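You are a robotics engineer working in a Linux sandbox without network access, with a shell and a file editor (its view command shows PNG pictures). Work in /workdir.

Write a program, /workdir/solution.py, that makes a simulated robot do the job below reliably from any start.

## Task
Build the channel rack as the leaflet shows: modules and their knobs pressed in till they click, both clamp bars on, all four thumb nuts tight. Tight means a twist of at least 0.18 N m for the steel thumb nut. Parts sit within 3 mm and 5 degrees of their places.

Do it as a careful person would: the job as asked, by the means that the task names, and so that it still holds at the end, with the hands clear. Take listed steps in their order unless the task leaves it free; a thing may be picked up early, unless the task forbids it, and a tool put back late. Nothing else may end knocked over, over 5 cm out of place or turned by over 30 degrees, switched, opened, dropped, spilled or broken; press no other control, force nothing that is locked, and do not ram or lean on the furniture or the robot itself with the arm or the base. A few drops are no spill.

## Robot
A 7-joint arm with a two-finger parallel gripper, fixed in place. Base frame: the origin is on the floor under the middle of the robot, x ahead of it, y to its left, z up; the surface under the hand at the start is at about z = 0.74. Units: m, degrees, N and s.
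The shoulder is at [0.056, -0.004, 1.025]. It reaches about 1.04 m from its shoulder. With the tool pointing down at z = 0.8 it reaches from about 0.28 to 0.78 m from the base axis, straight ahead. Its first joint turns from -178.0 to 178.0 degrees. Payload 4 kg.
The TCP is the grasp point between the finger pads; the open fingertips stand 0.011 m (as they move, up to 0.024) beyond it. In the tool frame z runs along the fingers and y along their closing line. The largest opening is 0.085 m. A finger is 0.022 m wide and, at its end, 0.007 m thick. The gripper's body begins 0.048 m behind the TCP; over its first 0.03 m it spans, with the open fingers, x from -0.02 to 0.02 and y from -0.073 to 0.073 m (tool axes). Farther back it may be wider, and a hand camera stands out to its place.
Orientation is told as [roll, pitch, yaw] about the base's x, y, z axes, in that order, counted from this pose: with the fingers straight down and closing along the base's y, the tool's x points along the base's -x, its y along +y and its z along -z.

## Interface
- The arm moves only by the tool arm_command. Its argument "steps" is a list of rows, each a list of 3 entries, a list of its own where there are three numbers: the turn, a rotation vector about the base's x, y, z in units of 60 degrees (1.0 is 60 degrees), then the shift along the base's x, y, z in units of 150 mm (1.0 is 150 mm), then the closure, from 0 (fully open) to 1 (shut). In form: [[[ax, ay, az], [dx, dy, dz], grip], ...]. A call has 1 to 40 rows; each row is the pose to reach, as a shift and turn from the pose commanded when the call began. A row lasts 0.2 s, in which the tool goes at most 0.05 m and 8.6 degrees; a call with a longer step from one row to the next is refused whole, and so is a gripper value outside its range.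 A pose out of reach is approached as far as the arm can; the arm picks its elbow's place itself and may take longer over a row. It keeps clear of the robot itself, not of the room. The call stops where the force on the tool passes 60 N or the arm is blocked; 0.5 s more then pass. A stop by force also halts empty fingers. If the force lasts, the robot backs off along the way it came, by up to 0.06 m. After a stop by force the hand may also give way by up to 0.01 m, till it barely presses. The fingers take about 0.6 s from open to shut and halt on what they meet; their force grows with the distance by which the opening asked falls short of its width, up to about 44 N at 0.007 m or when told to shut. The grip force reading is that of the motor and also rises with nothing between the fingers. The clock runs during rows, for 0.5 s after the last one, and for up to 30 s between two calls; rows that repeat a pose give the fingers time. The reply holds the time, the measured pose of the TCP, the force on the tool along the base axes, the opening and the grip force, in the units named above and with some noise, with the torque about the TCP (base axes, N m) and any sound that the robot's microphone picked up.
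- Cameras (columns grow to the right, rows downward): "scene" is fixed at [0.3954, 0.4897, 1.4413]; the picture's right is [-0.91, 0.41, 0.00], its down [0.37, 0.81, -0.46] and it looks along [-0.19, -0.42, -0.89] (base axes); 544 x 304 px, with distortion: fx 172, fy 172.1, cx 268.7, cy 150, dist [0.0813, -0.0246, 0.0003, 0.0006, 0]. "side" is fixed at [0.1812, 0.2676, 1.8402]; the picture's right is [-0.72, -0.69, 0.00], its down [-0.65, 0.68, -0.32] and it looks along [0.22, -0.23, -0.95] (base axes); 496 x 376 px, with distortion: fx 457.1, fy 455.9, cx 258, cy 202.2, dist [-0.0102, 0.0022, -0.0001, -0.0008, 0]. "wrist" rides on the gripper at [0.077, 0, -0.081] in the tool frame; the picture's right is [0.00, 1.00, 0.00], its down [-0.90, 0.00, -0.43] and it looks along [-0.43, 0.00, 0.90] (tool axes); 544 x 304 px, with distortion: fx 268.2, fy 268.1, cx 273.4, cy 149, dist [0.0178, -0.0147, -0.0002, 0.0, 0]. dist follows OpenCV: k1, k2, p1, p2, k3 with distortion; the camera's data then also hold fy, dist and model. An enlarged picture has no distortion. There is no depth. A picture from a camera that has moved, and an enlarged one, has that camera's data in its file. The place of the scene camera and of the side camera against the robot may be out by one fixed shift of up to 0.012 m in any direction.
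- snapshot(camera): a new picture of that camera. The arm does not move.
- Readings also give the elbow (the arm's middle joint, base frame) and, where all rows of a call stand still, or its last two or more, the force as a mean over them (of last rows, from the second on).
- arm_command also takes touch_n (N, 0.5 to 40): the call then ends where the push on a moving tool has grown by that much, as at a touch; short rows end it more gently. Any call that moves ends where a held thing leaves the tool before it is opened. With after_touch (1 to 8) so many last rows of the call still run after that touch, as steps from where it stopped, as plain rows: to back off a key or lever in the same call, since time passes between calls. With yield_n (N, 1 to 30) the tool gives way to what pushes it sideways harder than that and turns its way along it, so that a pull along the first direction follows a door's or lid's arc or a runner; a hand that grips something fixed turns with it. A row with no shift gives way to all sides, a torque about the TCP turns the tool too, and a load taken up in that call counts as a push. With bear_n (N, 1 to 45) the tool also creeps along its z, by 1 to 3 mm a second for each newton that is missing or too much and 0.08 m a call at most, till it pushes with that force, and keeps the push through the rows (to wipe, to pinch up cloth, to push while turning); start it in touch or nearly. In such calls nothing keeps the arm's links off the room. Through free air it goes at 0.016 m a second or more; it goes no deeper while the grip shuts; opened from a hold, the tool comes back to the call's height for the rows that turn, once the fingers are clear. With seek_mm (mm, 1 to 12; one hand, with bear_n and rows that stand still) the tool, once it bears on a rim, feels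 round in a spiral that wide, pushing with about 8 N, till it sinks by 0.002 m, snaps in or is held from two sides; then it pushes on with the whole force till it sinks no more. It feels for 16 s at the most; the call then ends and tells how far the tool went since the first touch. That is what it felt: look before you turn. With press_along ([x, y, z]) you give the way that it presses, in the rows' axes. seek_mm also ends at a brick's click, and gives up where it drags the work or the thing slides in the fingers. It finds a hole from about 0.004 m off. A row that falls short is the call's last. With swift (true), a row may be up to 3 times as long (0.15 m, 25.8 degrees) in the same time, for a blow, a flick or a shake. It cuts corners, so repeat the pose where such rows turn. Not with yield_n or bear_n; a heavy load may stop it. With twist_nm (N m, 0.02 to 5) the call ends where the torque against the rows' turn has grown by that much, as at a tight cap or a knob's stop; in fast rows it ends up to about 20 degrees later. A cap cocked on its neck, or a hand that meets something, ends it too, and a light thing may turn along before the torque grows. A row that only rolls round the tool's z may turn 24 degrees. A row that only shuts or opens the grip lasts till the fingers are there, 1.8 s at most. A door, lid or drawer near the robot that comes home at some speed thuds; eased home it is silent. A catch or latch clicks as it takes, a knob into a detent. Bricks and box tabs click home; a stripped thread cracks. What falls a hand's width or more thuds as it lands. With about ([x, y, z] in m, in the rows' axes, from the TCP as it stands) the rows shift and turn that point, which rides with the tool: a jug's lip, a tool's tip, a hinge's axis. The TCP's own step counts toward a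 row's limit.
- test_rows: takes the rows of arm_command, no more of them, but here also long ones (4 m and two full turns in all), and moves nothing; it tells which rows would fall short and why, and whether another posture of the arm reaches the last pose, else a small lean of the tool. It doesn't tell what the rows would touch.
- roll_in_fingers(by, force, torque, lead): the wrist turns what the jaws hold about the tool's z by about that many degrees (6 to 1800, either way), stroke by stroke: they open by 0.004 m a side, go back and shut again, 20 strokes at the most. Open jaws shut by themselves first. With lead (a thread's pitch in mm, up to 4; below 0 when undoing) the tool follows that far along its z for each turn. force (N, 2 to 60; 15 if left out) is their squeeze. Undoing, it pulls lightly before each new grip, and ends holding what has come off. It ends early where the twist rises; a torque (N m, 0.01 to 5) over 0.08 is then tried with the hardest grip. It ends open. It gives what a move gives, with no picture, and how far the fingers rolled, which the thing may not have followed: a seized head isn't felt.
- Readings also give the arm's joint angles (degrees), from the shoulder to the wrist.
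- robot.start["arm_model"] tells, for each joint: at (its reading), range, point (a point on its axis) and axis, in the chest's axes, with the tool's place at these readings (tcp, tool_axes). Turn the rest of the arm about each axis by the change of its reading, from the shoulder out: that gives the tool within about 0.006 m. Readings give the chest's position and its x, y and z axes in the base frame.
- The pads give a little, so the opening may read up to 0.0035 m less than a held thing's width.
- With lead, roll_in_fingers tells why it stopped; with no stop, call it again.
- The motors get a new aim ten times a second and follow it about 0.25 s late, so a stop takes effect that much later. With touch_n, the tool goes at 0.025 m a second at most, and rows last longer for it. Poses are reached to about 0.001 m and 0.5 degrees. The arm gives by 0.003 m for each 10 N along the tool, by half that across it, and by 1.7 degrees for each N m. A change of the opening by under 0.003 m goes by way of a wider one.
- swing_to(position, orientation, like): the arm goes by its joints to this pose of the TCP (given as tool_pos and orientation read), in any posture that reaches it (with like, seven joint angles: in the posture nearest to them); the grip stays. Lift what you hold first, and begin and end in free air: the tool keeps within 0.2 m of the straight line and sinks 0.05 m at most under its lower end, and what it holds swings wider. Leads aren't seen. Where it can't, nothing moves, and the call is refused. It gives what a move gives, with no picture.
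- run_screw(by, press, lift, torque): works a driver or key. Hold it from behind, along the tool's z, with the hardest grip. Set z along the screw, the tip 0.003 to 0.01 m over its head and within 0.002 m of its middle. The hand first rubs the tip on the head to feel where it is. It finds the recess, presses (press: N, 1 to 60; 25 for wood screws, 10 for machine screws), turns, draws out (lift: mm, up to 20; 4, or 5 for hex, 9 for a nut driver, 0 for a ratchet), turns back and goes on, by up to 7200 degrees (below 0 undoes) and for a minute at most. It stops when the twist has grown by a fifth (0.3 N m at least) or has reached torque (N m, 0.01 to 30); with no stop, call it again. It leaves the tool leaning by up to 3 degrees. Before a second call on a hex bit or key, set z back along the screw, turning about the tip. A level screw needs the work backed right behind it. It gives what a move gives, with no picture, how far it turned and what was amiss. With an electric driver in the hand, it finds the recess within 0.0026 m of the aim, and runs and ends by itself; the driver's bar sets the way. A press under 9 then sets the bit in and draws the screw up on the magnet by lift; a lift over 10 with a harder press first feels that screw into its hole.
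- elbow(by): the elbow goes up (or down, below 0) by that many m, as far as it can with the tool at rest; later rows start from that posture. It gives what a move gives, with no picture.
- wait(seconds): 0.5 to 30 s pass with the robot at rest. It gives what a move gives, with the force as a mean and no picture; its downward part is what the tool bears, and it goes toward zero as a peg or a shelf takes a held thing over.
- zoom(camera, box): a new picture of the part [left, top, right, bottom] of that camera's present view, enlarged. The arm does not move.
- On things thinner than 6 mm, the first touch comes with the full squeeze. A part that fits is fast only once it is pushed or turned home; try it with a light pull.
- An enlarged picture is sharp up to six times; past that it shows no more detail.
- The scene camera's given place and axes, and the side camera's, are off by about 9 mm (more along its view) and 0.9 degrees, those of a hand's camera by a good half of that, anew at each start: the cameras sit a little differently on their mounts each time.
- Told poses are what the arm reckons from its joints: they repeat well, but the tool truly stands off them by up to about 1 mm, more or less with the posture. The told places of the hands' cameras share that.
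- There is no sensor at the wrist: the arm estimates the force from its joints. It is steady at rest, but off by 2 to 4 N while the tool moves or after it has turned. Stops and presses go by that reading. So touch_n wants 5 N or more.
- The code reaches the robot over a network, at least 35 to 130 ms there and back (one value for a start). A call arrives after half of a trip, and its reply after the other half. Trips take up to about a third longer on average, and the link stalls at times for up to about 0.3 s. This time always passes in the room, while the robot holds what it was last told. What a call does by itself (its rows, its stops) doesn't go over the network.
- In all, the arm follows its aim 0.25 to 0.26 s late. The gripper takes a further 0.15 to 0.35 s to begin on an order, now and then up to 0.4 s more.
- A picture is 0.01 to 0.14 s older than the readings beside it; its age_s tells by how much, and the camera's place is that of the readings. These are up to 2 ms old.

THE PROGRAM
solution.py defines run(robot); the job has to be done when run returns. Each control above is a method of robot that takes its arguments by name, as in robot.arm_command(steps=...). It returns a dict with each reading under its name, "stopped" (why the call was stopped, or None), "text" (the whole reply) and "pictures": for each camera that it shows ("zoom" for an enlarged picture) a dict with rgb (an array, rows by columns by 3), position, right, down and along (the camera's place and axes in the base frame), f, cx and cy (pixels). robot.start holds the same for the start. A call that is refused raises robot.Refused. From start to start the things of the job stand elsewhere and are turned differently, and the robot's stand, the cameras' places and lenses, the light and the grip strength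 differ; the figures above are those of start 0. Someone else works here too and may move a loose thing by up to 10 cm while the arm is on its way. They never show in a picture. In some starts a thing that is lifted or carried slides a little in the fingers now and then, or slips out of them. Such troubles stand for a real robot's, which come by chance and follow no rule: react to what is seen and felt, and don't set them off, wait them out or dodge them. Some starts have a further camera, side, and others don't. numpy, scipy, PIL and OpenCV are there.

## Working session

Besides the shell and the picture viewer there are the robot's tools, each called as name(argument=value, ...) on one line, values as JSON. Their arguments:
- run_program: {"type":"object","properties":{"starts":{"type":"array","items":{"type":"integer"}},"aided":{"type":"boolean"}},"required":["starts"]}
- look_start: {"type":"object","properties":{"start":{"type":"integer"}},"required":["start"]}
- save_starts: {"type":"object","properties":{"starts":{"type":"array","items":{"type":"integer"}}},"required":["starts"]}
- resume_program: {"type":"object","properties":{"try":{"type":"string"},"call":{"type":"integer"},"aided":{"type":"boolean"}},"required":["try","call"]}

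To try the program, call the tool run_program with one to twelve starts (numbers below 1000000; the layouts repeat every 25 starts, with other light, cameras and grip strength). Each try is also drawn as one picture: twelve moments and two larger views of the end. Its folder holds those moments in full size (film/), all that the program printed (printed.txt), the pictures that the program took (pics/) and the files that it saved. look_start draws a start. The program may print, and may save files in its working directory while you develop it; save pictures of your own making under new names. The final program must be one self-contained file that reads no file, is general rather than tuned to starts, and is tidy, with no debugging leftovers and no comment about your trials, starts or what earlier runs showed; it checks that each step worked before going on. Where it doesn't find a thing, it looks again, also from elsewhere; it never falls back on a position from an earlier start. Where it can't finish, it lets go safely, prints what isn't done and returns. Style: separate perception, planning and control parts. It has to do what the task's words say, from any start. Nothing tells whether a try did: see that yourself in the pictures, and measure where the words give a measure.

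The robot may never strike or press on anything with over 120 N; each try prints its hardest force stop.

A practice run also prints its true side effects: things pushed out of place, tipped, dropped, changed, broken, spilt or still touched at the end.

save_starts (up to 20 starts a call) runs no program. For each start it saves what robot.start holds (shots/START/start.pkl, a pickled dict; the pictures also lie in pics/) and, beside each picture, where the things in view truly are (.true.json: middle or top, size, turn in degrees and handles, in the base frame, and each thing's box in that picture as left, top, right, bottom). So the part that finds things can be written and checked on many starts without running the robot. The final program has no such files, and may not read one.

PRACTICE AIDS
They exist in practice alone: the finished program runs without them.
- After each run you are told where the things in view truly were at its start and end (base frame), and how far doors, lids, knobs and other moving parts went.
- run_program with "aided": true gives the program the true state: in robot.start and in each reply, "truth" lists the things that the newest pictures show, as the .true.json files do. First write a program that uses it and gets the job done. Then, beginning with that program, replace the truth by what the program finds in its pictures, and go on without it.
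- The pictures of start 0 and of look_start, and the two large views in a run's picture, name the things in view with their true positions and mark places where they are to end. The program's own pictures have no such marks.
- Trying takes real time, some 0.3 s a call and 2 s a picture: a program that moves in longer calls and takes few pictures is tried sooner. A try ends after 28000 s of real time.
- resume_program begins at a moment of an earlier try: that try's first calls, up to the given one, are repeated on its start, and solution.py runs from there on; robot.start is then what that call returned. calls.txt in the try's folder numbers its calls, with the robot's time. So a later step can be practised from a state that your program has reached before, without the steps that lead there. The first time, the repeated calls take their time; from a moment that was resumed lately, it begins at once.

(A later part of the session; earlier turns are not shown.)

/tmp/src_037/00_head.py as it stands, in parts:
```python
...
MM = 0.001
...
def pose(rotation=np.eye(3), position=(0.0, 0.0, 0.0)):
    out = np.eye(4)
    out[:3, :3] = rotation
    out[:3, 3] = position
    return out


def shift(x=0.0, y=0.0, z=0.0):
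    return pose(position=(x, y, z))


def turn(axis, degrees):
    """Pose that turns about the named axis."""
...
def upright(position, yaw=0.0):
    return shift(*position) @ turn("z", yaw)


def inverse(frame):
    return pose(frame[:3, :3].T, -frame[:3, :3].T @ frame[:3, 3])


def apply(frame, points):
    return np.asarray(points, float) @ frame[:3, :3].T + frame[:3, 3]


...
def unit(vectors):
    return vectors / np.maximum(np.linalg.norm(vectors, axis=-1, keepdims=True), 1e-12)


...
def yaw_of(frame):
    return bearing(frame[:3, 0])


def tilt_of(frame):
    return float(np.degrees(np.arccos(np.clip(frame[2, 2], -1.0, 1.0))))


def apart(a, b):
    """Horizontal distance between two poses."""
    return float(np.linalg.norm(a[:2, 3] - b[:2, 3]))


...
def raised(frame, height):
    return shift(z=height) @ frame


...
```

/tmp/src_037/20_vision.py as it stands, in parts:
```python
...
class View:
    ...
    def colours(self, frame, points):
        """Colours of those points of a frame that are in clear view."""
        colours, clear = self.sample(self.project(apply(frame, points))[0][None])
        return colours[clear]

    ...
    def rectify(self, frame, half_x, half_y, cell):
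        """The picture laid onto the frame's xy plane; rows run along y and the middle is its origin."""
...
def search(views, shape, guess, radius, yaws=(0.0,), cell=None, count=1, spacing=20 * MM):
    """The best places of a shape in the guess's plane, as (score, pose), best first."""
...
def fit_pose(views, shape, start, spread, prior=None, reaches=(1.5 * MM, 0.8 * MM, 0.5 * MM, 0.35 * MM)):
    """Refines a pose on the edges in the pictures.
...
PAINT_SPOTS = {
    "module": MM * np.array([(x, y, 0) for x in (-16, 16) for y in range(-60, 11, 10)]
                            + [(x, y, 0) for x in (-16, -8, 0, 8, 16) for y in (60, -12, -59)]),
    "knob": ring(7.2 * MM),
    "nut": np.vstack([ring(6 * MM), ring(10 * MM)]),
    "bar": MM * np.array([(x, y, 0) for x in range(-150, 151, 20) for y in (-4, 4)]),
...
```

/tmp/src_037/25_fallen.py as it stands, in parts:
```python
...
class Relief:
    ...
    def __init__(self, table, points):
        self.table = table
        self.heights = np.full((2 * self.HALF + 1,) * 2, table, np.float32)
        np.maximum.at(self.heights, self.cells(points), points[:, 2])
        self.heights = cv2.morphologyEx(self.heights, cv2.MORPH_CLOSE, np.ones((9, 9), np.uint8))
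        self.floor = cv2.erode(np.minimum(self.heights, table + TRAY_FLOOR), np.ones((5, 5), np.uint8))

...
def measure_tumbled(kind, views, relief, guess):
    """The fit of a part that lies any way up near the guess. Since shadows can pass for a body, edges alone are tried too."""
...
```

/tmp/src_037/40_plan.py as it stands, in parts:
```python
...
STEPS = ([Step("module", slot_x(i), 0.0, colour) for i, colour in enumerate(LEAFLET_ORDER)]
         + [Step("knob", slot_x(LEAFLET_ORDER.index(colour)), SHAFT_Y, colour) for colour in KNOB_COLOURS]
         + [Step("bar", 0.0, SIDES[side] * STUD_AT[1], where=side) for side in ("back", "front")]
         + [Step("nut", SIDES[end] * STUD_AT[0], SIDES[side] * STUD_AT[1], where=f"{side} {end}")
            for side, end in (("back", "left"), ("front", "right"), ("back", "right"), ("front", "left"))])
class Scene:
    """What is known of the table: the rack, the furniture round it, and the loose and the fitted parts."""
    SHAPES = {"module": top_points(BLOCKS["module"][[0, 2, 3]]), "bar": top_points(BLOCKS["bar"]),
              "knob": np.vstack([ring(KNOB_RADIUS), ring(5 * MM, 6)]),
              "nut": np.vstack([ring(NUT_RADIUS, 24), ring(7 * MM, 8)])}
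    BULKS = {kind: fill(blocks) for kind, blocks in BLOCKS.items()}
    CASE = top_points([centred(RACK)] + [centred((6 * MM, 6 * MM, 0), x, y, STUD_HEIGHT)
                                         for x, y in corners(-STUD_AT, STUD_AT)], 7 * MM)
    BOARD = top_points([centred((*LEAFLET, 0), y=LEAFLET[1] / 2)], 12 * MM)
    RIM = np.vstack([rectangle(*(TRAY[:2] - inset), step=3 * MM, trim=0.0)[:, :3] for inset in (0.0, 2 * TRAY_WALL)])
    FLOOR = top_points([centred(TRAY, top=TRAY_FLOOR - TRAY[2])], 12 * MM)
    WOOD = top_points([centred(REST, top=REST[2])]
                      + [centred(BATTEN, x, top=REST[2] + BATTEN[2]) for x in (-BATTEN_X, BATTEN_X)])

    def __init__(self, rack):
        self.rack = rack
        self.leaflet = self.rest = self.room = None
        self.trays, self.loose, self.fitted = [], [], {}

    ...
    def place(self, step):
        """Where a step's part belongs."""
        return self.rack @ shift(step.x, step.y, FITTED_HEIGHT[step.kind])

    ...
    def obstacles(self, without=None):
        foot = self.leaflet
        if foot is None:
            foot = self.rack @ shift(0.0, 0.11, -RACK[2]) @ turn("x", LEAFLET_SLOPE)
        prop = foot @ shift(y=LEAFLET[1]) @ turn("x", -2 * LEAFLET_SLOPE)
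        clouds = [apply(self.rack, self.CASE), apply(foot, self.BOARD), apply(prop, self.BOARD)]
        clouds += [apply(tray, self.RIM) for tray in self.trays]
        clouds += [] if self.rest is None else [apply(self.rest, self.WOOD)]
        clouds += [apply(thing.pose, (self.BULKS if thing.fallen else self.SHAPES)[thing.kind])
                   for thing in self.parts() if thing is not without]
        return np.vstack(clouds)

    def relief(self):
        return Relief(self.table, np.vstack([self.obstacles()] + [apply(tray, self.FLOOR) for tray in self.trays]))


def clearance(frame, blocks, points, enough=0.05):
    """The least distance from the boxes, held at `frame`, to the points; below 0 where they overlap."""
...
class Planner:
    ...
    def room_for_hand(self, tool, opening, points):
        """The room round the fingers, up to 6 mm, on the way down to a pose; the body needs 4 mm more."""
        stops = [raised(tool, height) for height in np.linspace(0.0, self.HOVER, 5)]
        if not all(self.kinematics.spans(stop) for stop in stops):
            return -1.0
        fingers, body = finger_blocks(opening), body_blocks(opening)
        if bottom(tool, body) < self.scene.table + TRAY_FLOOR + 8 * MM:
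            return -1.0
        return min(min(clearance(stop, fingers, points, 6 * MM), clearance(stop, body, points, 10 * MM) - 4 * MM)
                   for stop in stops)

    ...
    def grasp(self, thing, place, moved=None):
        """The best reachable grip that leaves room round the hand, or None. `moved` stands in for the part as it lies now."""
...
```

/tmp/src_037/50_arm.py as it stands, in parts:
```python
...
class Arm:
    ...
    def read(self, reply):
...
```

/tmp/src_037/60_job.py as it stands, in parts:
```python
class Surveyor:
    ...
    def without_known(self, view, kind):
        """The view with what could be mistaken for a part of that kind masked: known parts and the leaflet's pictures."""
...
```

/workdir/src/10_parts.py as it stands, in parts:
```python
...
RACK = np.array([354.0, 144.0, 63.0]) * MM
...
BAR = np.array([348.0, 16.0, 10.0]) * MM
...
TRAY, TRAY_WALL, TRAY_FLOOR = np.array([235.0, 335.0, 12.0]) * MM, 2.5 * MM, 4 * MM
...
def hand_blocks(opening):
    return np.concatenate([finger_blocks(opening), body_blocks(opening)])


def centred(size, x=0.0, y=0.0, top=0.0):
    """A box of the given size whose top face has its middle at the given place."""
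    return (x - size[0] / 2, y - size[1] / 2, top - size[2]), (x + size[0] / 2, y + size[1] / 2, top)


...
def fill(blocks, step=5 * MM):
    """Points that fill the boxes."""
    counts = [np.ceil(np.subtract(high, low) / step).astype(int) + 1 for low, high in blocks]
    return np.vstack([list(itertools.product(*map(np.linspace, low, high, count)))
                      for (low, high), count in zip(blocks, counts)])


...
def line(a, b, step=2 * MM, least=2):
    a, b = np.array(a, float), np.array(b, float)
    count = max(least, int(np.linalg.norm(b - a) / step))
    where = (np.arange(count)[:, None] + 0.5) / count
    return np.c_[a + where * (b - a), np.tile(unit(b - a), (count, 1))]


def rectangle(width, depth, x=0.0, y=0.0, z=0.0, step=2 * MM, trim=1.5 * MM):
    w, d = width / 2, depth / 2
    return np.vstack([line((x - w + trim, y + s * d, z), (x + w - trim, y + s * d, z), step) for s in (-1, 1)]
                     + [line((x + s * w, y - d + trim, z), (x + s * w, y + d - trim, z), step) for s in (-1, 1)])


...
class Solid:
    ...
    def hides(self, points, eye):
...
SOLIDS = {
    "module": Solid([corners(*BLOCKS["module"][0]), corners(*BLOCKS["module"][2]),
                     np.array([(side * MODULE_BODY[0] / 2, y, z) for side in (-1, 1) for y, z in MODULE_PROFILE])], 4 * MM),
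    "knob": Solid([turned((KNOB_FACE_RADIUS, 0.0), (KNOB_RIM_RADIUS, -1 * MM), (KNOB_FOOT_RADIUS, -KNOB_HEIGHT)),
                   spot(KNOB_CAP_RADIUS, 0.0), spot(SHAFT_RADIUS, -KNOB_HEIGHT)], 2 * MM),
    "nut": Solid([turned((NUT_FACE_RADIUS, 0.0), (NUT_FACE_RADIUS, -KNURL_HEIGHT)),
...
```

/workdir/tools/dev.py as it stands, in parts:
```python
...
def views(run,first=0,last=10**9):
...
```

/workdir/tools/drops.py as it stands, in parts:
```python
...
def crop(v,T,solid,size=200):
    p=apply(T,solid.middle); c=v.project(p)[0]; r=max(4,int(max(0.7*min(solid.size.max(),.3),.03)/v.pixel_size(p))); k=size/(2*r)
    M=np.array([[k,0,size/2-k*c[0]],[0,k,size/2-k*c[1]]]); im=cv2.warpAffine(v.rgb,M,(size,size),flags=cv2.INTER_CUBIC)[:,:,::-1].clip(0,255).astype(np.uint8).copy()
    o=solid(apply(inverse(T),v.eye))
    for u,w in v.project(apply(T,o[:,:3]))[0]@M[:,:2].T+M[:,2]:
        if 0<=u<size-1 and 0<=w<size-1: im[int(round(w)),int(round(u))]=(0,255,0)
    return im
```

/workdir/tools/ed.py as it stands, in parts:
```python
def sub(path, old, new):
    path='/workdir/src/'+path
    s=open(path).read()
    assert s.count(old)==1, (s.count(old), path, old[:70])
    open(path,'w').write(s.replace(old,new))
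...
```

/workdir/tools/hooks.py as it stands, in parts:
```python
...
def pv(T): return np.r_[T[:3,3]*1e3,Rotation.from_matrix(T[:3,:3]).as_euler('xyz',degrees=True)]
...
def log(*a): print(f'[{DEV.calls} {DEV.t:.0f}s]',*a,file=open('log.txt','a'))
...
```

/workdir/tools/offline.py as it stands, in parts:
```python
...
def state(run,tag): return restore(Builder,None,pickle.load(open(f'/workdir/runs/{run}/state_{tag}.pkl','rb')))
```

```bash
cd /workdir && cat > /tmp/c1.py <<'E'
exec(open('/workdir/tools/bench.py').read())
w=state('037_start129','backbar'); sc=w.scene; R=sc.rack
th=[t for t in sc.loose if t.kind=='bar'][0]
solid=apply(R,fill([centred(RACK)],3*MM))
for p in ([389,-309,759,69,-1,-135],[381,-341,757,-90,1,-135],[381,-340,758,-90,1,-135],[379,-342,753,-90,1,-135],[373,-334,761,90,2,-135]):
    th.pose=pose(Rotation.from_euler('xyz',p[3:],degrees=True).as_matrix(),np.array(p[:3])/1e3); th.fallen=True
    g=w.planner.grasp(th,sc.place(STEPS[14]))
    print('centre',apply(inverse(R)@th.pose,SOLIDS['bar'].middle)*1e3,g and pv(inverse(R)@g.tool))
    if g: print('   ',[round(clearance(raised(g.tool,h),hand_blocks(g.width+14*MM),solid)*1e3,1) for h in np.arange(0,81,5)*MM])
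E
python3 /tmp/c1.py
```

```text
centre [-10.66 -84.24 -45.44] [-195.46  -78.31  -32.35  153.39  -36.88   16.45]
    [-2.3, -2.5, -2.7, -2.3, -2.5, -2.7, -2.3, -2.5, -2.7, -2.3, -2.2, 0.6, 4.6, 8.6, 12.4, 16.4, 20.4]
centre [ 17.58 -76.89 -45.64] [ 198.56  -76.57  -36.02  180.    -40.   -179.9 ]
    [-1.1, -1.6, -0.9, -1.1, -1.6, -0.9, -1.1, -1.6, -0.9, -1.1, 0.4, 4.2, 8.1, 11.9, 15.7, 19.6, 23.4]
centre [ 16.88 -77.6  -44.64] [ 197.86  -77.27  -35.02  180.    -40.   -179.9 ]
    [-1.5, -1.6, -2.1, -1.5, -1.6, -2.1, -1.5, -1.6, -2.1, -1.5, 0.7, 4.5, 8.4, 12.2, 16.0, 19.9, 23.8]
centre [ 19.71 -77.59 -49.64] [ 199.76  -77.27  -34.66  180.    -30.   -179.9 ]
    [1.5, 1.1, 1.5, 1.5, 1.1, 1.5, 1.5, 1.1, 1.5, 1.5, 1.1, 4.8, 9.2, 13.5, 17.8, 22.2, 26.5]
centre [ 18.29 -77.49 -41.64] [ 199.2   -77.17  -34.88 -180.    -40.   -179.9 ]
    [-0.5, -0.6, -1.2, -0.5, -0.6, -1.2, -0.5, -0.6, -1.2, -0.5, 1.7, 5.5, 9.3, 13.2, 17.0, 20.8, 24.7]
```

```bash
cd /workdir && cat > /tmp/c2.py <<'E'
exec(open('/workdir/tools/bench.py').read())
def exams(run):
    L=open(f'/workdir/runs/{run}/log.txt').read().split('\n'); out=[]; tag=None
    for i,l in enumerate(L):
        if ' saved ' in l: tag=l.split()[-1]
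        m=re.match(r'\[(\d+) \d+s\] examined bar (\d) .*?\[(.*?)\]',l)
        if m:
            p=np.array(m[3].split(),float); out.append((run,int(m[1]),int(m[2]),tag,pose(Rotation.from_euler('xyz',p[3:],degrees=True).as_matrix(),p[:3]/1e3)))
    return out
def load(run,call,n,tag):
    w=state(run,tag); sc=w.scene
    V=views(run,call-14,call)[-n:]
    return w,V
S=SOLIDS['bar']
if __name__=='__main__':
  ims=[]
  for run,call,n,tag,T in exams('037_start129')[:9]+exams('036_start103')[:1]:
    w,V=load(run,call,n,tag); sc=w.scene; R=sc.rack
    sc.loose.remove(min((t for t in sc.loose if t.kind=='bar'),key=lambda t:apart(t.pose,T)))
    V=[w.without_known(v,'bar') for v in V]; rel=sc.relief()
    def refined(frame,spread=(2,2,2,4,4,4)):
        clear=[v for v in V if not rel.hides(apply(frame,S.middle)[None],v.eye)[0]]
        return fit_pose(clear or V,S,frame,spread,reaches=(1.2*MM,.8*MM,.6*MM))
    f=refined(T); c=apply(inverse(R)@f.pose,S.middle)*1e3
    s=f'{call} free {f.support:.2f} {f.seen:.1f} {c} |'
    for roll,h in ((0,5),(90,8)):
        best=None
        for dx in np.arange(-12,13,4):
          for dy in np.arange(-6,7,2):
            F=upright((*apply(T,S.middle)[:2],sc.table+h*MM),yaw_of(T))@shift(dx*MM,dy*MM)@turn('x',roll)@shift(*-S.middle)
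            g=refined(F,(3,3,3,.01,.3,.3) if 0 else ((3,2,.01,.01,.01,1) if roll==0 else (3,.01,2,.01,1,.01)))
            if best is None or g.support*g.seen/(g.seen+1)>best.support*best.seen/(best.seen+1): best=g
        s+=f' roll{roll} {best.support:.2f} {best.seen:.1f} {apply(inverse(R)@best.pose,S.middle)*1e3}'
        if roll==90: B=best
    print(s)
    if call in(392,498,615): ims.append(np.hstack([crop(v,B.pose,S,400) for v in V]))
  cv2.imwrite('view/a.png',np.vstack(ims))
E
python3 /tmp/c2.py
```

```text
392 free 0.76 2.5 [  1.52 -83.75 -46.52] | roll0 0.75 2.1 [  1.   -83.16 -58.  ] roll90 0.68 2.4 [ -4.53 -77.56 -55.  ]
441 free 0.77 2.4 [ -9.61 -83.75 -46.54] | roll0 0.78 2.1 [-13.61 -83.19 -58.  ] roll90 0.69 2.5 [ -5.12 -77.61 -55.  ]
467 free 0.76 2.9 [  2.5  -83.52 -49.07] | roll0 0.80 2.6 [ -2.44 -83.12 -58.  ] roll90 0.61 2.9 [ -6.42 -80.42 -55.  ]
498 free 0.83 2.1 [ 17.36 -77.26 -45.67] | roll0 0.69 2.3 [  6.86 -83.3  -58.  ] roll90 0.77 2.5 [ 17.99 -77.14 -55.  ]
525 free 0.83 2.4 [ 17.5  -77.   -47.45] | roll0 0.74 2.5 [  8.26 -83.1  -58.  ] roll90 0.71 2.8 [  6.24 -76.79 -55.  ]
552 free 0.80 2.8 [ 16.63 -77.4  -45.02] | roll0 0.78 2.6 [  6.03 -83.26 -58.  ] roll90 0.65 2.8 [ 20.81 -77.09 -55.  ]
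580 free 0.83 2.8 [ 19.13 -77.2  -48.24] | roll0 0.76 2.6 [ 12.4  -83.29 -58.  ] roll90 0.68 2.8 [ 14.53 -77.05 -55.  ]
615 free 0.80 2.4 [-31.59 -76.45 -51.43] | roll0 0.67 2.5 [-29.52 -74.91 -58.  ] roll90 0.64 2.5 [-22.76 -77.85 -55.  ]
641 free 0.75 2.8 [ 18.18 -77.88 -43.29] | roll0 0.68 2.7 [ 14.18 -74.82 -58.  ] roll90 0.70 2.8 [ 21.37 -77.81 -55.  ]
461 free 0.75 2.5 [-28.71 -84.37 -60.81] | roll0 0.65 2.5 [-28.41 -84.96 -58.  ] roll90 0.57 2.4 [-16.29 -85.45 -55.  ]
```

View /workdir/view/a.png

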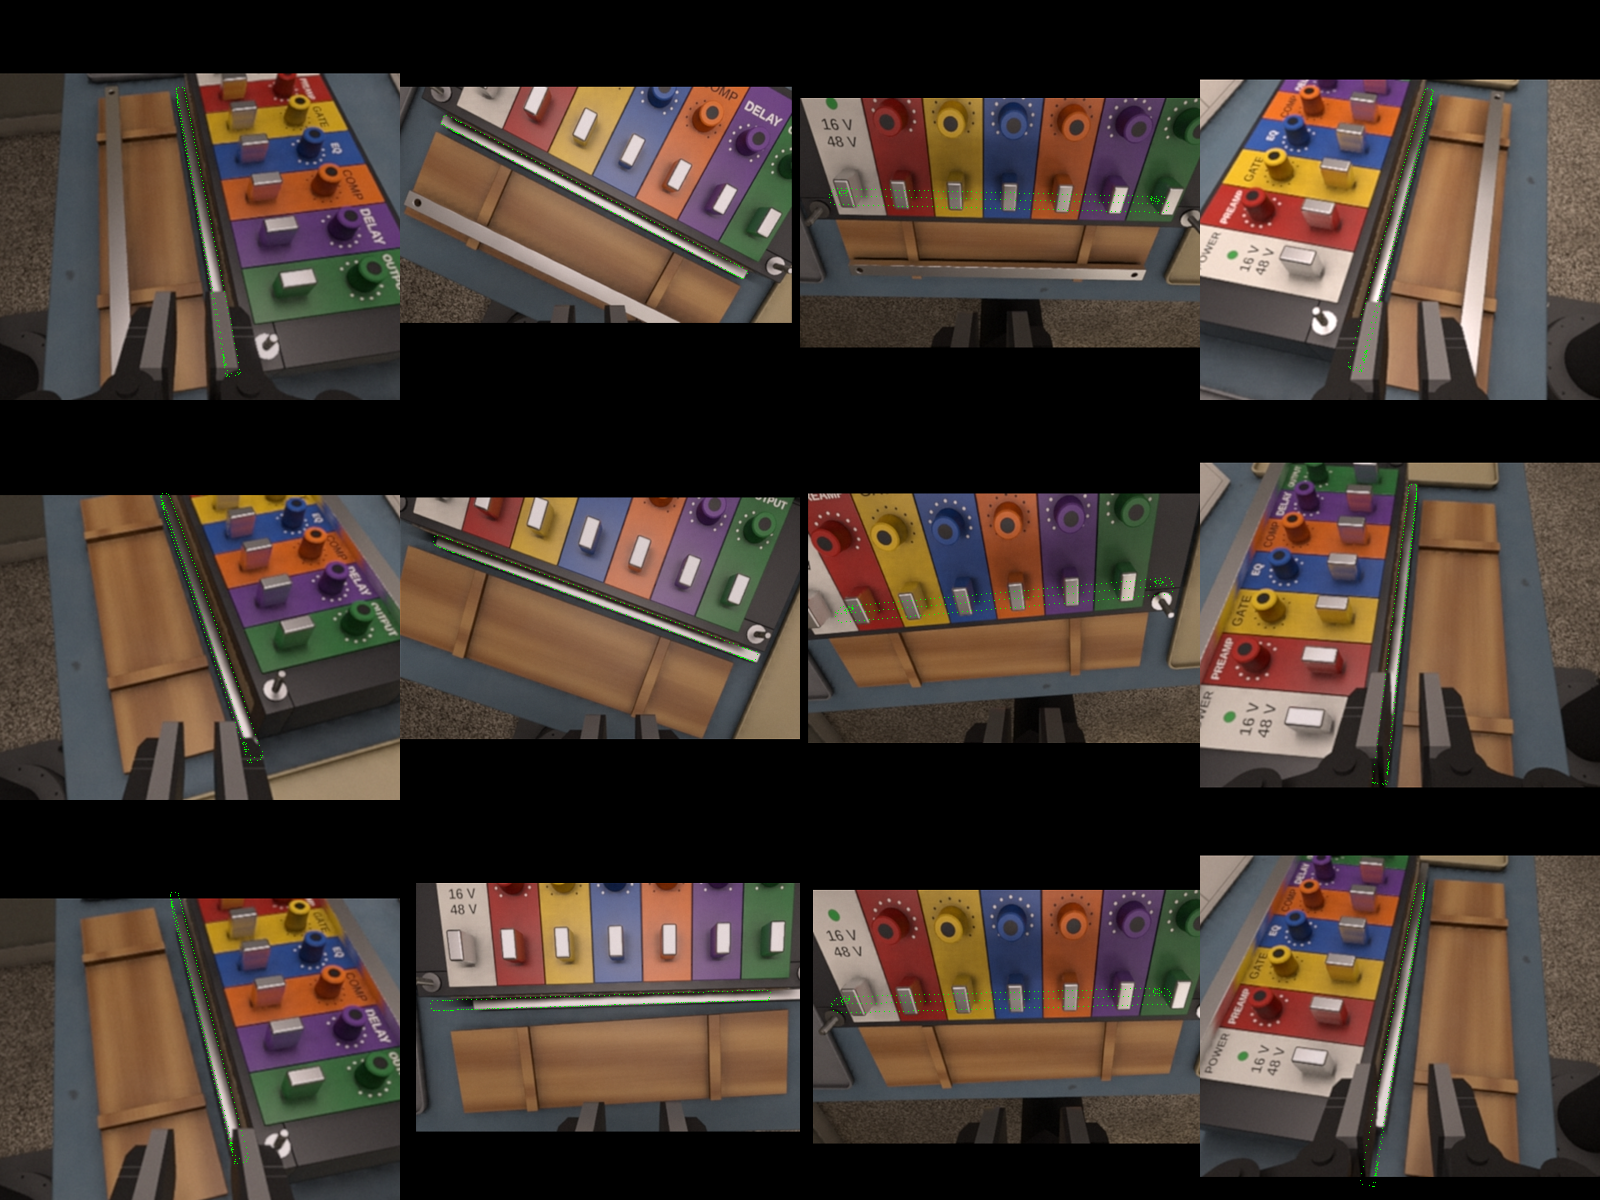

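```bash
cd /workdir && python3 - <<'E'
exec(open('/workdir/tools/ed.py').read())
sub('25_fallen.py','cv2.MORPH_CLOSE, np.ones((9, 9), np.uint8))','cv2.MORPH_CLOSE, cv2.getStructuringElement(cv2.MORPH_ELLIPSE, (7, 7)))')
sub('40_plan.py','top=TRAY_FLOOR - TRAY[2])], 12 * MM)','top=TRAY_FLOOR - TRAY[2])], 7 * MM)')
sub('40_plan.py','''    BOARD = ''','''    WALLS = np.vstack([rectangle(*RACK[:2], z=-depth, step=6 * MM, trim=-3 * MM)[:, :3]
                       for depth in np.arange(7 * MM, RACK[2], 7 * MM)])
    BOARD = ''')
sub('40_plan.py','clouds = [apply(self.rack, self.CASE), ','clouds = [apply(self.rack, self.CASE), apply(self.rack, self.WALLS), ')
sub('40_plan.py','''        stops = [raised(tool, height) for height in np.linspace(0.0, self.HOVER, 5)]
''','''        lean = 180.0 - tilt_of(tool)
        stops = [raised(tool, height) for height in np.linspace(0.0, self.HOVER, 5 + int(lean / 8))]
''')
E
cat > /tmp/c3.py <<'E'
s=open('/tmp/c2.py').read(); exec(s[:s.index("if __name__")])
print(Scene.WALLS.min(axis=0),Scene.WALLS.max(axis=0),len(Scene.WALLS))
out=[]
for run,call,n,tag,T in exams('037_start129')[:9]+exams('036_start103')+exams('035_start103')[:2]+exams('037_start128')+exams('037_start129')[9:]:
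    w,V=load(run,call,n,tag); sc=w.scene; R=sc.rack
    sc.loose.remove(min((t for t in sc.loose if t.kind=='bar'),key=lambda t:apart(t.pose,T)))
    V=[w.without_known(v,'bar') for v in V]; rel=sc.relief()
    f=measure_tumbled('bar',V,rel,T); out.append((run,call,n,tag,f.pose))
    print(run,call,f'{f.support:.2f} {f.seen:.1f}',apply(inverse(R)@f.pose,S.middle)*1e3,round(tilt_of(f.pose)),'was',apply(inverse(R)@T,S.middle)*1e3,round(tilt_of(T)))
pickle.dump(out,open('/tmp/bars.pkl','wb'))
cv2.imwrite('view/a.png',np.clip((rel.heights[600:1050,250:800]-rel.table)*2500,0,255).astype(np.uint8).repeat(2,0).repeat(2,1))
E
python3 /tmp/c3.py
```

```text
[-0.18 -0.07 -0.06] [ 0.18  0.07 -0.01] 1360
037_start129 392 0.76 2.5 [ -8.57 -83.79 -46.39] 69 was [  1.98 -84.22 -45.44] 69
037_start129 441 0.84 2.4 [-11.38 -83.88 -44.84] 68 was [-10.66 -84.24 -45.44] 69
037_start129 467 0.78 2.9 [ -5.05 -83.68 -47.  ] 67 was [  2.71 -83.58 -47.6 ] 67
037_start129 498 0.81 2.4 [ 15.8  -76.35 -50.15] 90 was [ 17.58 -76.89 -45.64] 90
037_start129 525 0.83 2.7 [ 20.76 -75.83 -53.93] 90 was [ 17.58 -76.89 -47.64] 90
037_start129 552 0.81 2.8 [ 19.54 -77.31 -46.66] 90 was [ 16.88 -77.6  -44.64] 90
037_start129 580 0.81 2.9 [ -9.38 -86.4  -58.27] 90 was [ 19.71 -77.59 -49.64] 90
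037_start129 615 0.76 2.6 [ 20.97 -79.38 -59.54] 90 was [-30.43 -76.47 -50.83] 64
037_start129 641 0.81 2.8 [ 21.31 -79.6  -57.54] 90 was [ 18.29 -77.49 -41.64] 90
036_start103 461 0.76 2.7 [-28.54 -84.67 -60.33] 0 was [-28.91 -84.34 -60.45] 0
036_start103 495 0.76 2.8 [ -15.55 -115.81  -42.86] 0 was [ -15.48 -115.59  -42.45] 0
035_start103 462 0.87 2.4 [ -2.45 -84.66 -60.5 ] 0 was [ -2.91 -84.81 -60.45] 0
035_start103 499 0.77 2.7 [ -2.33 -84.49 -59.5 ] 0 was [ -1.91 -84.83 -59.45] 0
037_start128 294 0.82 2.7 [   2.71 -111.48  -42.15] 0 was [   2.57 -111.14  -41.96] 0
037_start129 670 0.74 2.6 [ 22.52 -77.78 -44.55] 90 was [ 25.36 -77.58 -43.64] 90
037_start129 724 0.81 3.8 [329.6  -88.8  -45.98] 0 was [329.44 -89.01 -45.64] 0
037_start129 757 0.93 2.7 [  -5.35 -160.72  -42.76] 0 was [  -5.6  -160.32  -42.64] 0
```

View /workdir/view/a.png

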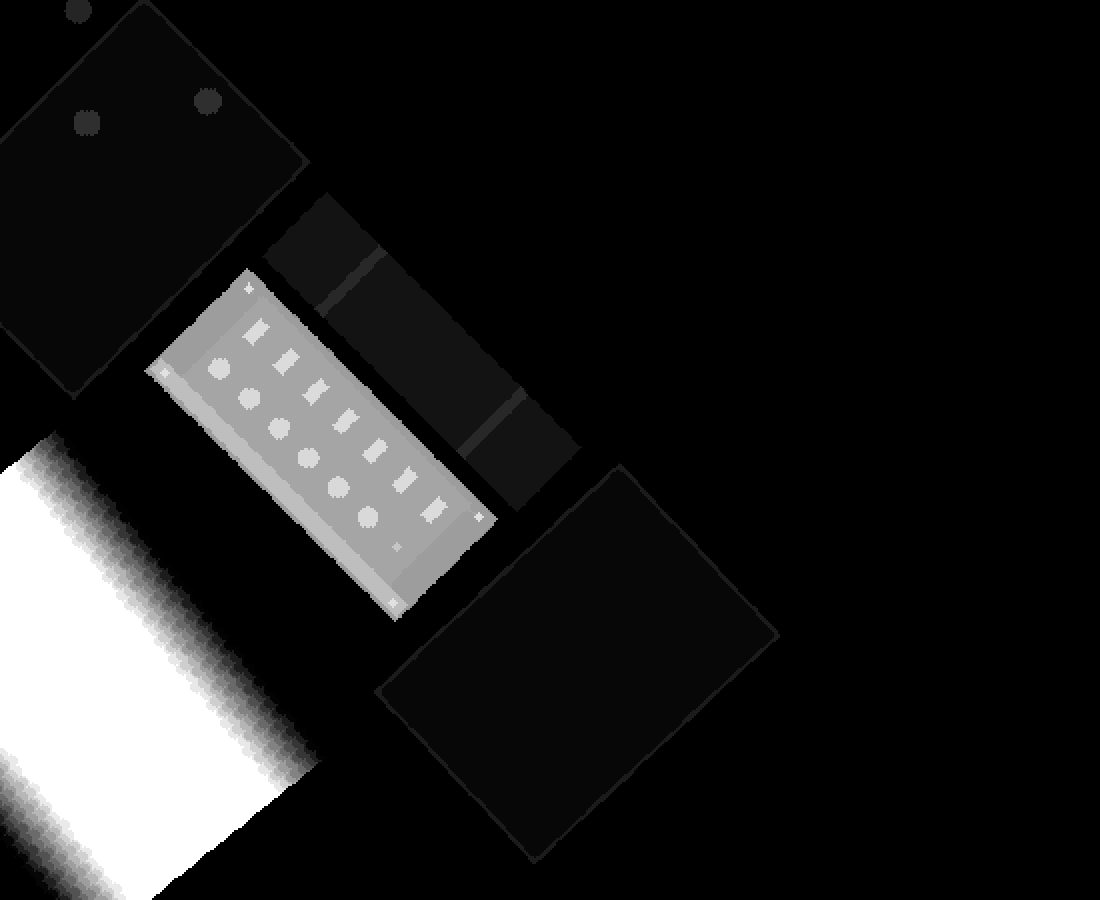

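```bash
cd /workdir && cat > /tmp/c4.py <<'E'
s=open('/tmp/c2.py').read(); exec(s[:s.index("if __name__")])
def strip(width):
    ends=[line((s*BAR[0]/2,-width/2+MM,0),(s*BAR[0]/2,width/2-MM,0),least=24) for s in (-1,1)]
    return lambda eye: np.vstack([rectangle(BAR[0],width,step=6*MM)]+ends)
ims=[]
for run,call,n,tag,T in pickle.load(open('/tmp/bars.pkl','rb')):
    w,V=load(run,call,n,tag); sc=w.scene; R=sc.rack
    mid=apply(T,S.middle)
    if mid[2]-sc.table>.0195 and abs(apply(inverse(R),mid)[1])>.1: continue
    sc.loose.remove(min((t for t in sc.loose if t.kind=='bar'),key=lambda t:apart(t.pose,T)))
    V=[w.without_known(v,'bar') for v in V]; rel=sc.relief()
    V=[v for v in V if not rel.hides(mid[None],v.eye)[0]]
    s=f'{run} {call} {len(V)}'
    for wd,h in ((BAR[1],BAR[2]),(BAR[2],BAR[1])):
        F=search(V,strip(wd),upright((*mid[:2],sc.table+h),yaw_of(T)),(.06,.014),np.arange(-2,2.1,.4),1*MM,count=2,spacing=4*MM)
        s+=' | '+' '.join(f'{sc_:.2f} {pv(inverse(R)@P)[[0,1,5]].round(1)}' for sc_,P in F)
    print(s)
    if call in (392,498,580,615,461): 
        ims.append(np.vstack([(lambda a:a[0]*a[1][...,None])(v.rectify(R@shift(0,-.085,-.049),.25,.025,.0007)) for v in V[:3]]))
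cv2.imwrite('view/a.png',np.vstack(ims)[:,:,::-1].clip(0,255).astype(np.uint8))
E
python3 /tmp/c4.py
```

```text
037_start129 392 3 | 0.50 [  34.4  -82.7 -179.9] 0.49 [ -45.6  -82.8 -179.9] | 0.61 [  -4.6  -78.8 -179.9] 0.51 [  31.4  -86.7 -179.9]
037_start129 441 3 | 0.50 [ 34.6 -82.9   0. ] 0.49 [-45.4 -82.9   0. ] | 0.62 [ -4.4 -78.9   0. ] 0.51 [-41.4 -86.9   0. ]
037_start129 467 3 | 0.49 [ 34.  -83.6   0.2] 0.46 [ -7.  -83.7   0.2] | 0.65 [ -5.1 -78.7   0.2] 0.51 [ 31.  -87.6   0.2]
037_start129 498 3 | 0.53 [ 33.8 -83.4  -0. ] 0.47 [ 33.8 -75.4  -0. ] | 0.55 [ 20.8 -78.4  -0. ] 0.54 [ 25.8 -87.4  -0. ]
037_start129 525 3 | 0.50 [ 34.8 -82.8 180. ] 0.49 [  26.8  -82.8 -179.6] | 0.64 [  20.8  -77.8 -179.6] 0.58 [ 30.7 -86.8 180. ]
037_start129 552 3 | 0.51 [ 33.6 -83.3   0.2] 0.45 [ 25.6 -83.3   0.2] | 0.55 [ 20.5 -78.3   0.2] 0.53 [ 25.6 -87.3   0.2]
037_start129 580 3 | 0.52 [ 34.6 -83.4 179.9] 0.45 [ 29.6 -83.4 179.9] | 0.57 [  20.6  -78.4 -179.7] 0.53 [ 25.6 -87.4 179.9]
037_start129 615 3 | 0.51 [ 34.1 -90.2   1.8] 0.45 [ 33.9 -75.2   0.6] | 0.62 [ 21.  -78.4   0.6] 0.52 [ 26.  -78.3   0.6]
037_start129 641 3 | 0.52 [ 34.4 -90.5   1.8] 0.47 [ 34.3 -75.5   0.2] | 0.67 [ 21.3 -78.6   0.6] 0.53 [ 26.3 -78.5   0.6]
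036_start103 461 3 | 0.86 [-27.5 -84.7  -0.1] 0.75 [-35.5 -84.7  -0.1] | 0.55 [-26.5 -85.7  -0.1] 0.48 [-30.5 -85.7  -0.1]
035_start103 462 3 | 0.85 [ -1.4 -84.7 179.7] 0.68 [ 13.6 -84.8 179.7] | 0.52 [ 16.5 -85.8 179.7] 0.49 [ 16.5 -89.8 178.5]
035_start103 499 3 | 0.84 [ -1.3 -84.5  -0.3] 0.67 [  7.7 -84.5  -0.3] | 0.51 [ 16.7 -85.6  -0.3] 0.49 [ 16.6 -89.6  -1.5]
037_start129 670 3 | 0.44 [ 20.5 -75.8   0.4] 0.39 [ 23.6 -90.8   0.8] | 0.63 [ 20.5 -78.8   0.4] 0.51 [ 16.5 -78.8   0.4]
037_start129 724 4 | 0.43 [334.4 -93.   -2.5] 0.40 [338.4 -93.2  -2.5] | 0.38 [331.6 -87.9  -2.9] 0.37 [324.6 -88.6  -2.5]
```

View /workdir/view/a.png

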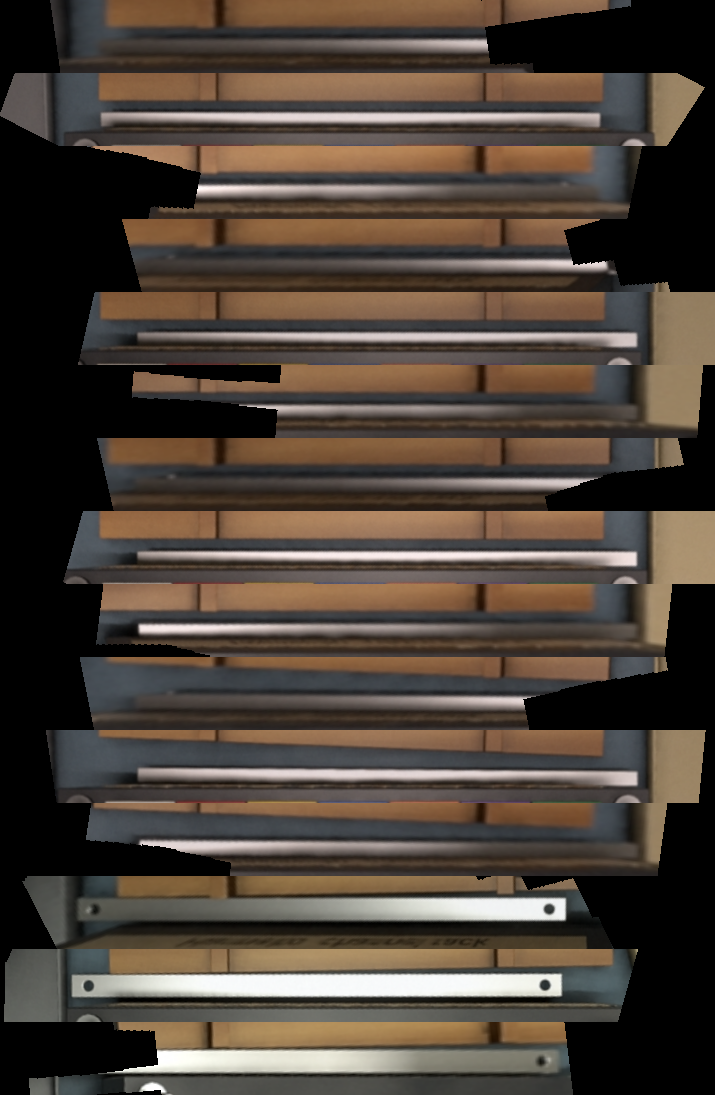

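```bash
cd /workdir && cat > /tmp/c5.py <<'E'
s=open('/tmp/c2.py').read(); exec(s[:s.index("if __name__")])
def edge_outline(eye):
    ends=[line((s*BAR[0]/2,-4*MM,0),(s*BAR[0]/2,4*MM,0),least=24) for s in (-1,1)]
    return np.vstack([rectangle(BAR[0],BAR[2],step=5*MM)]+ends)
for run,call,n,tag,T in pickle.load(open('/tmp/bars.pkl','rb')):
    w,V=load(run,call,n,tag); sc=w.scene; R=sc.rack
    mid=apply(T,S.middle)
    sc.loose.remove(min((t for t in sc.loose if t.kind=='bar'),key=lambda t:apart(t.pose,T)))
    V=[w.without_known(v,'bar') for v in V]; rel=sc.relief()
    V=[v for v in V if not rel.hides(mid[None],v.eye)[0]]
    V=[max(V,key=lambda v:len(v.colours(T,PAINT_SPOTS['bar']*1.2))+unit(v.eye-mid)[2])]
    s=f'{run} {call} {len(V)} z{(mid[2]-sc.table)*1e3:.0f}'
    for sh,h in ((bar_outline,BAR[2]),(edge_outline,BAR[1])):
        F=search(V,sh,upright((*mid[:2],sc.table+h),yaw_of(T)),(.06,.014),np.arange(-2,2.1,.4),1*MM,count=2,spacing=4*MM)
        s+=' | '+' '.join(f'{sc_:.2f} {pv(inverse(R)@P)[[0,1,5]].round(1)}' for sc_,P in F)
    print(s)
E
python3 /tmp/c5.py
```

```text
037_start129 392 1 z17 | 0.56 [  -0.6  -75.8 -179.9] 0.54 [  -1.6  -82.8 -179.9] | 0.83 [  -4.6  -78.8 -179.9] 0.63 [  -4.6  -72.8 -179.9]
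037_start129 441 1 z18 | 0.56 [ -1.4 -75.9   0. ] 0.55 [ -1.4 -82.9   0. ] | 0.83 [ -4.4 -78.9   0. ] 0.64 [ -4.4 -72.9   0. ]
037_start129 467 1 z16 | 0.55 [ -1.1 -82.7   0.2] 0.54 [ -1.1 -75.7   0.2] | 0.85 [ -5.1 -78.7   0.2] 0.64 [ -5.1 -72.7   0.2]
037_start129 498 1 z13 | 0.56 [ 32.8 -75.4  -0. ] 0.55 [ 33.8 -67.4   0.4] | 0.74 [ 20.8 -77.4  -0. ] 0.68 [ 31.8 -86.4  -0. ]
037_start129 525 1 z9 | 0.53 [ 33.8 -74.8 180. ] 0.52 [  3.8 -66.8 180. ] | 0.71 [ 20.8 -76.8 180. ] 0.65 [ 30.7 -85.8 180. ]
037_start129 552 1 z16 | 0.55 [ 34.5 -67.3   0.2] 0.55 [ 32.5 -75.3   0.2] | 0.76 [ 20.5 -77.3   0.2] 0.67 [ 31.6 -86.3   0.2]
037_start129 580 1 z5 | 0.56 [ 32.6 -75.4 179.9] 0.54 [ 24.6 -75.4 179.9] | 0.76 [ 20.6 -77.4 179.9] 0.68 [ 29.6 -86.4 179.9]
037_start129 615 1 z3 | 0.54 [ -0.2 -67.6   0.2] 0.53 [ 34.8 -67.2   0.2] | 0.80 [ 21.  -78.4   0.6] 0.57 [ 31.  -78.3   0.6]
037_start129 641 1 z5 | 0.55 [ 34.2 -67.5   0.6] 0.54 [ 29.2 -67.5   0.2] | 0.78 [ 21.3 -78.6   0.6] 0.58 [ 21.2 -73.6   0.2]
036_start103 461 1 z3 | 0.98 [-28.5 -84.7  -0.1] 0.72 [-36.5 -84.7  -0.1] | 0.71 [-31.5 -86.7  -0.1] 0.66 [-31.5 -73.7  -0.1]
036_start103 495 1 z20 | 0.74 [  -9.7 -123.9   -0.8] 0.72 [ -26.7 -123.7   -0.8] | 0.54 [ -23.4 -107.7   -0.8] 0.54 [ -30.4 -107.6   -0.8]
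035_start103 462 1 z3 | 0.93 [ -1.4 -84.7 179.7] 0.70 [-10.4 -84.6 179.7] | 0.62 [ -5.5 -86.6 179.7] 0.61 [ 17.5 -85.8 179.7]
035_start103 499 1 z3 | 0.94 [ -2.3 -84.5  -0.3] 0.71 [-10.3 -84.4  -0.3] | 0.62 [ 16.7 -85.6  -0.3] 0.62 [ -5.3 -86.5  -0.3]
037_start128 294 1 z21 | 0.68 [   7.7 -119.5   -0.1] 0.59 [  -8.3 -119.5   -0.1] | 0.44 [   4.7 -113.5   -0.1] 0.43 [   5.7 -119.5   -0.1]
037_start129 670 1 z18 | 0.54 [ 18.5 -67.8   0.4] 0.53 [  1.5 -67.9   0.4] | 0.73 [ 20.5 -78.8   0.4] 0.56 [ 16.5 -78.8   0.4]
037_start129 724 1 z17 | 0.83 [334.7 -87.   -2.5] 0.78 [338.6 -88.2  -2.5] | 0.59 [325.6 -89.6  -2.5] 0.57 [334.5 -90.   -2.5]
037_start129 757 1 z20 | 0.70 [   2.7 -168.7    0.1] 0.63 [ -13.3 -169.7    0.1] | 0.45 [  -1.3 -162.7    0.1] 0.42 [  -1.4 -152.7    0.1]
```

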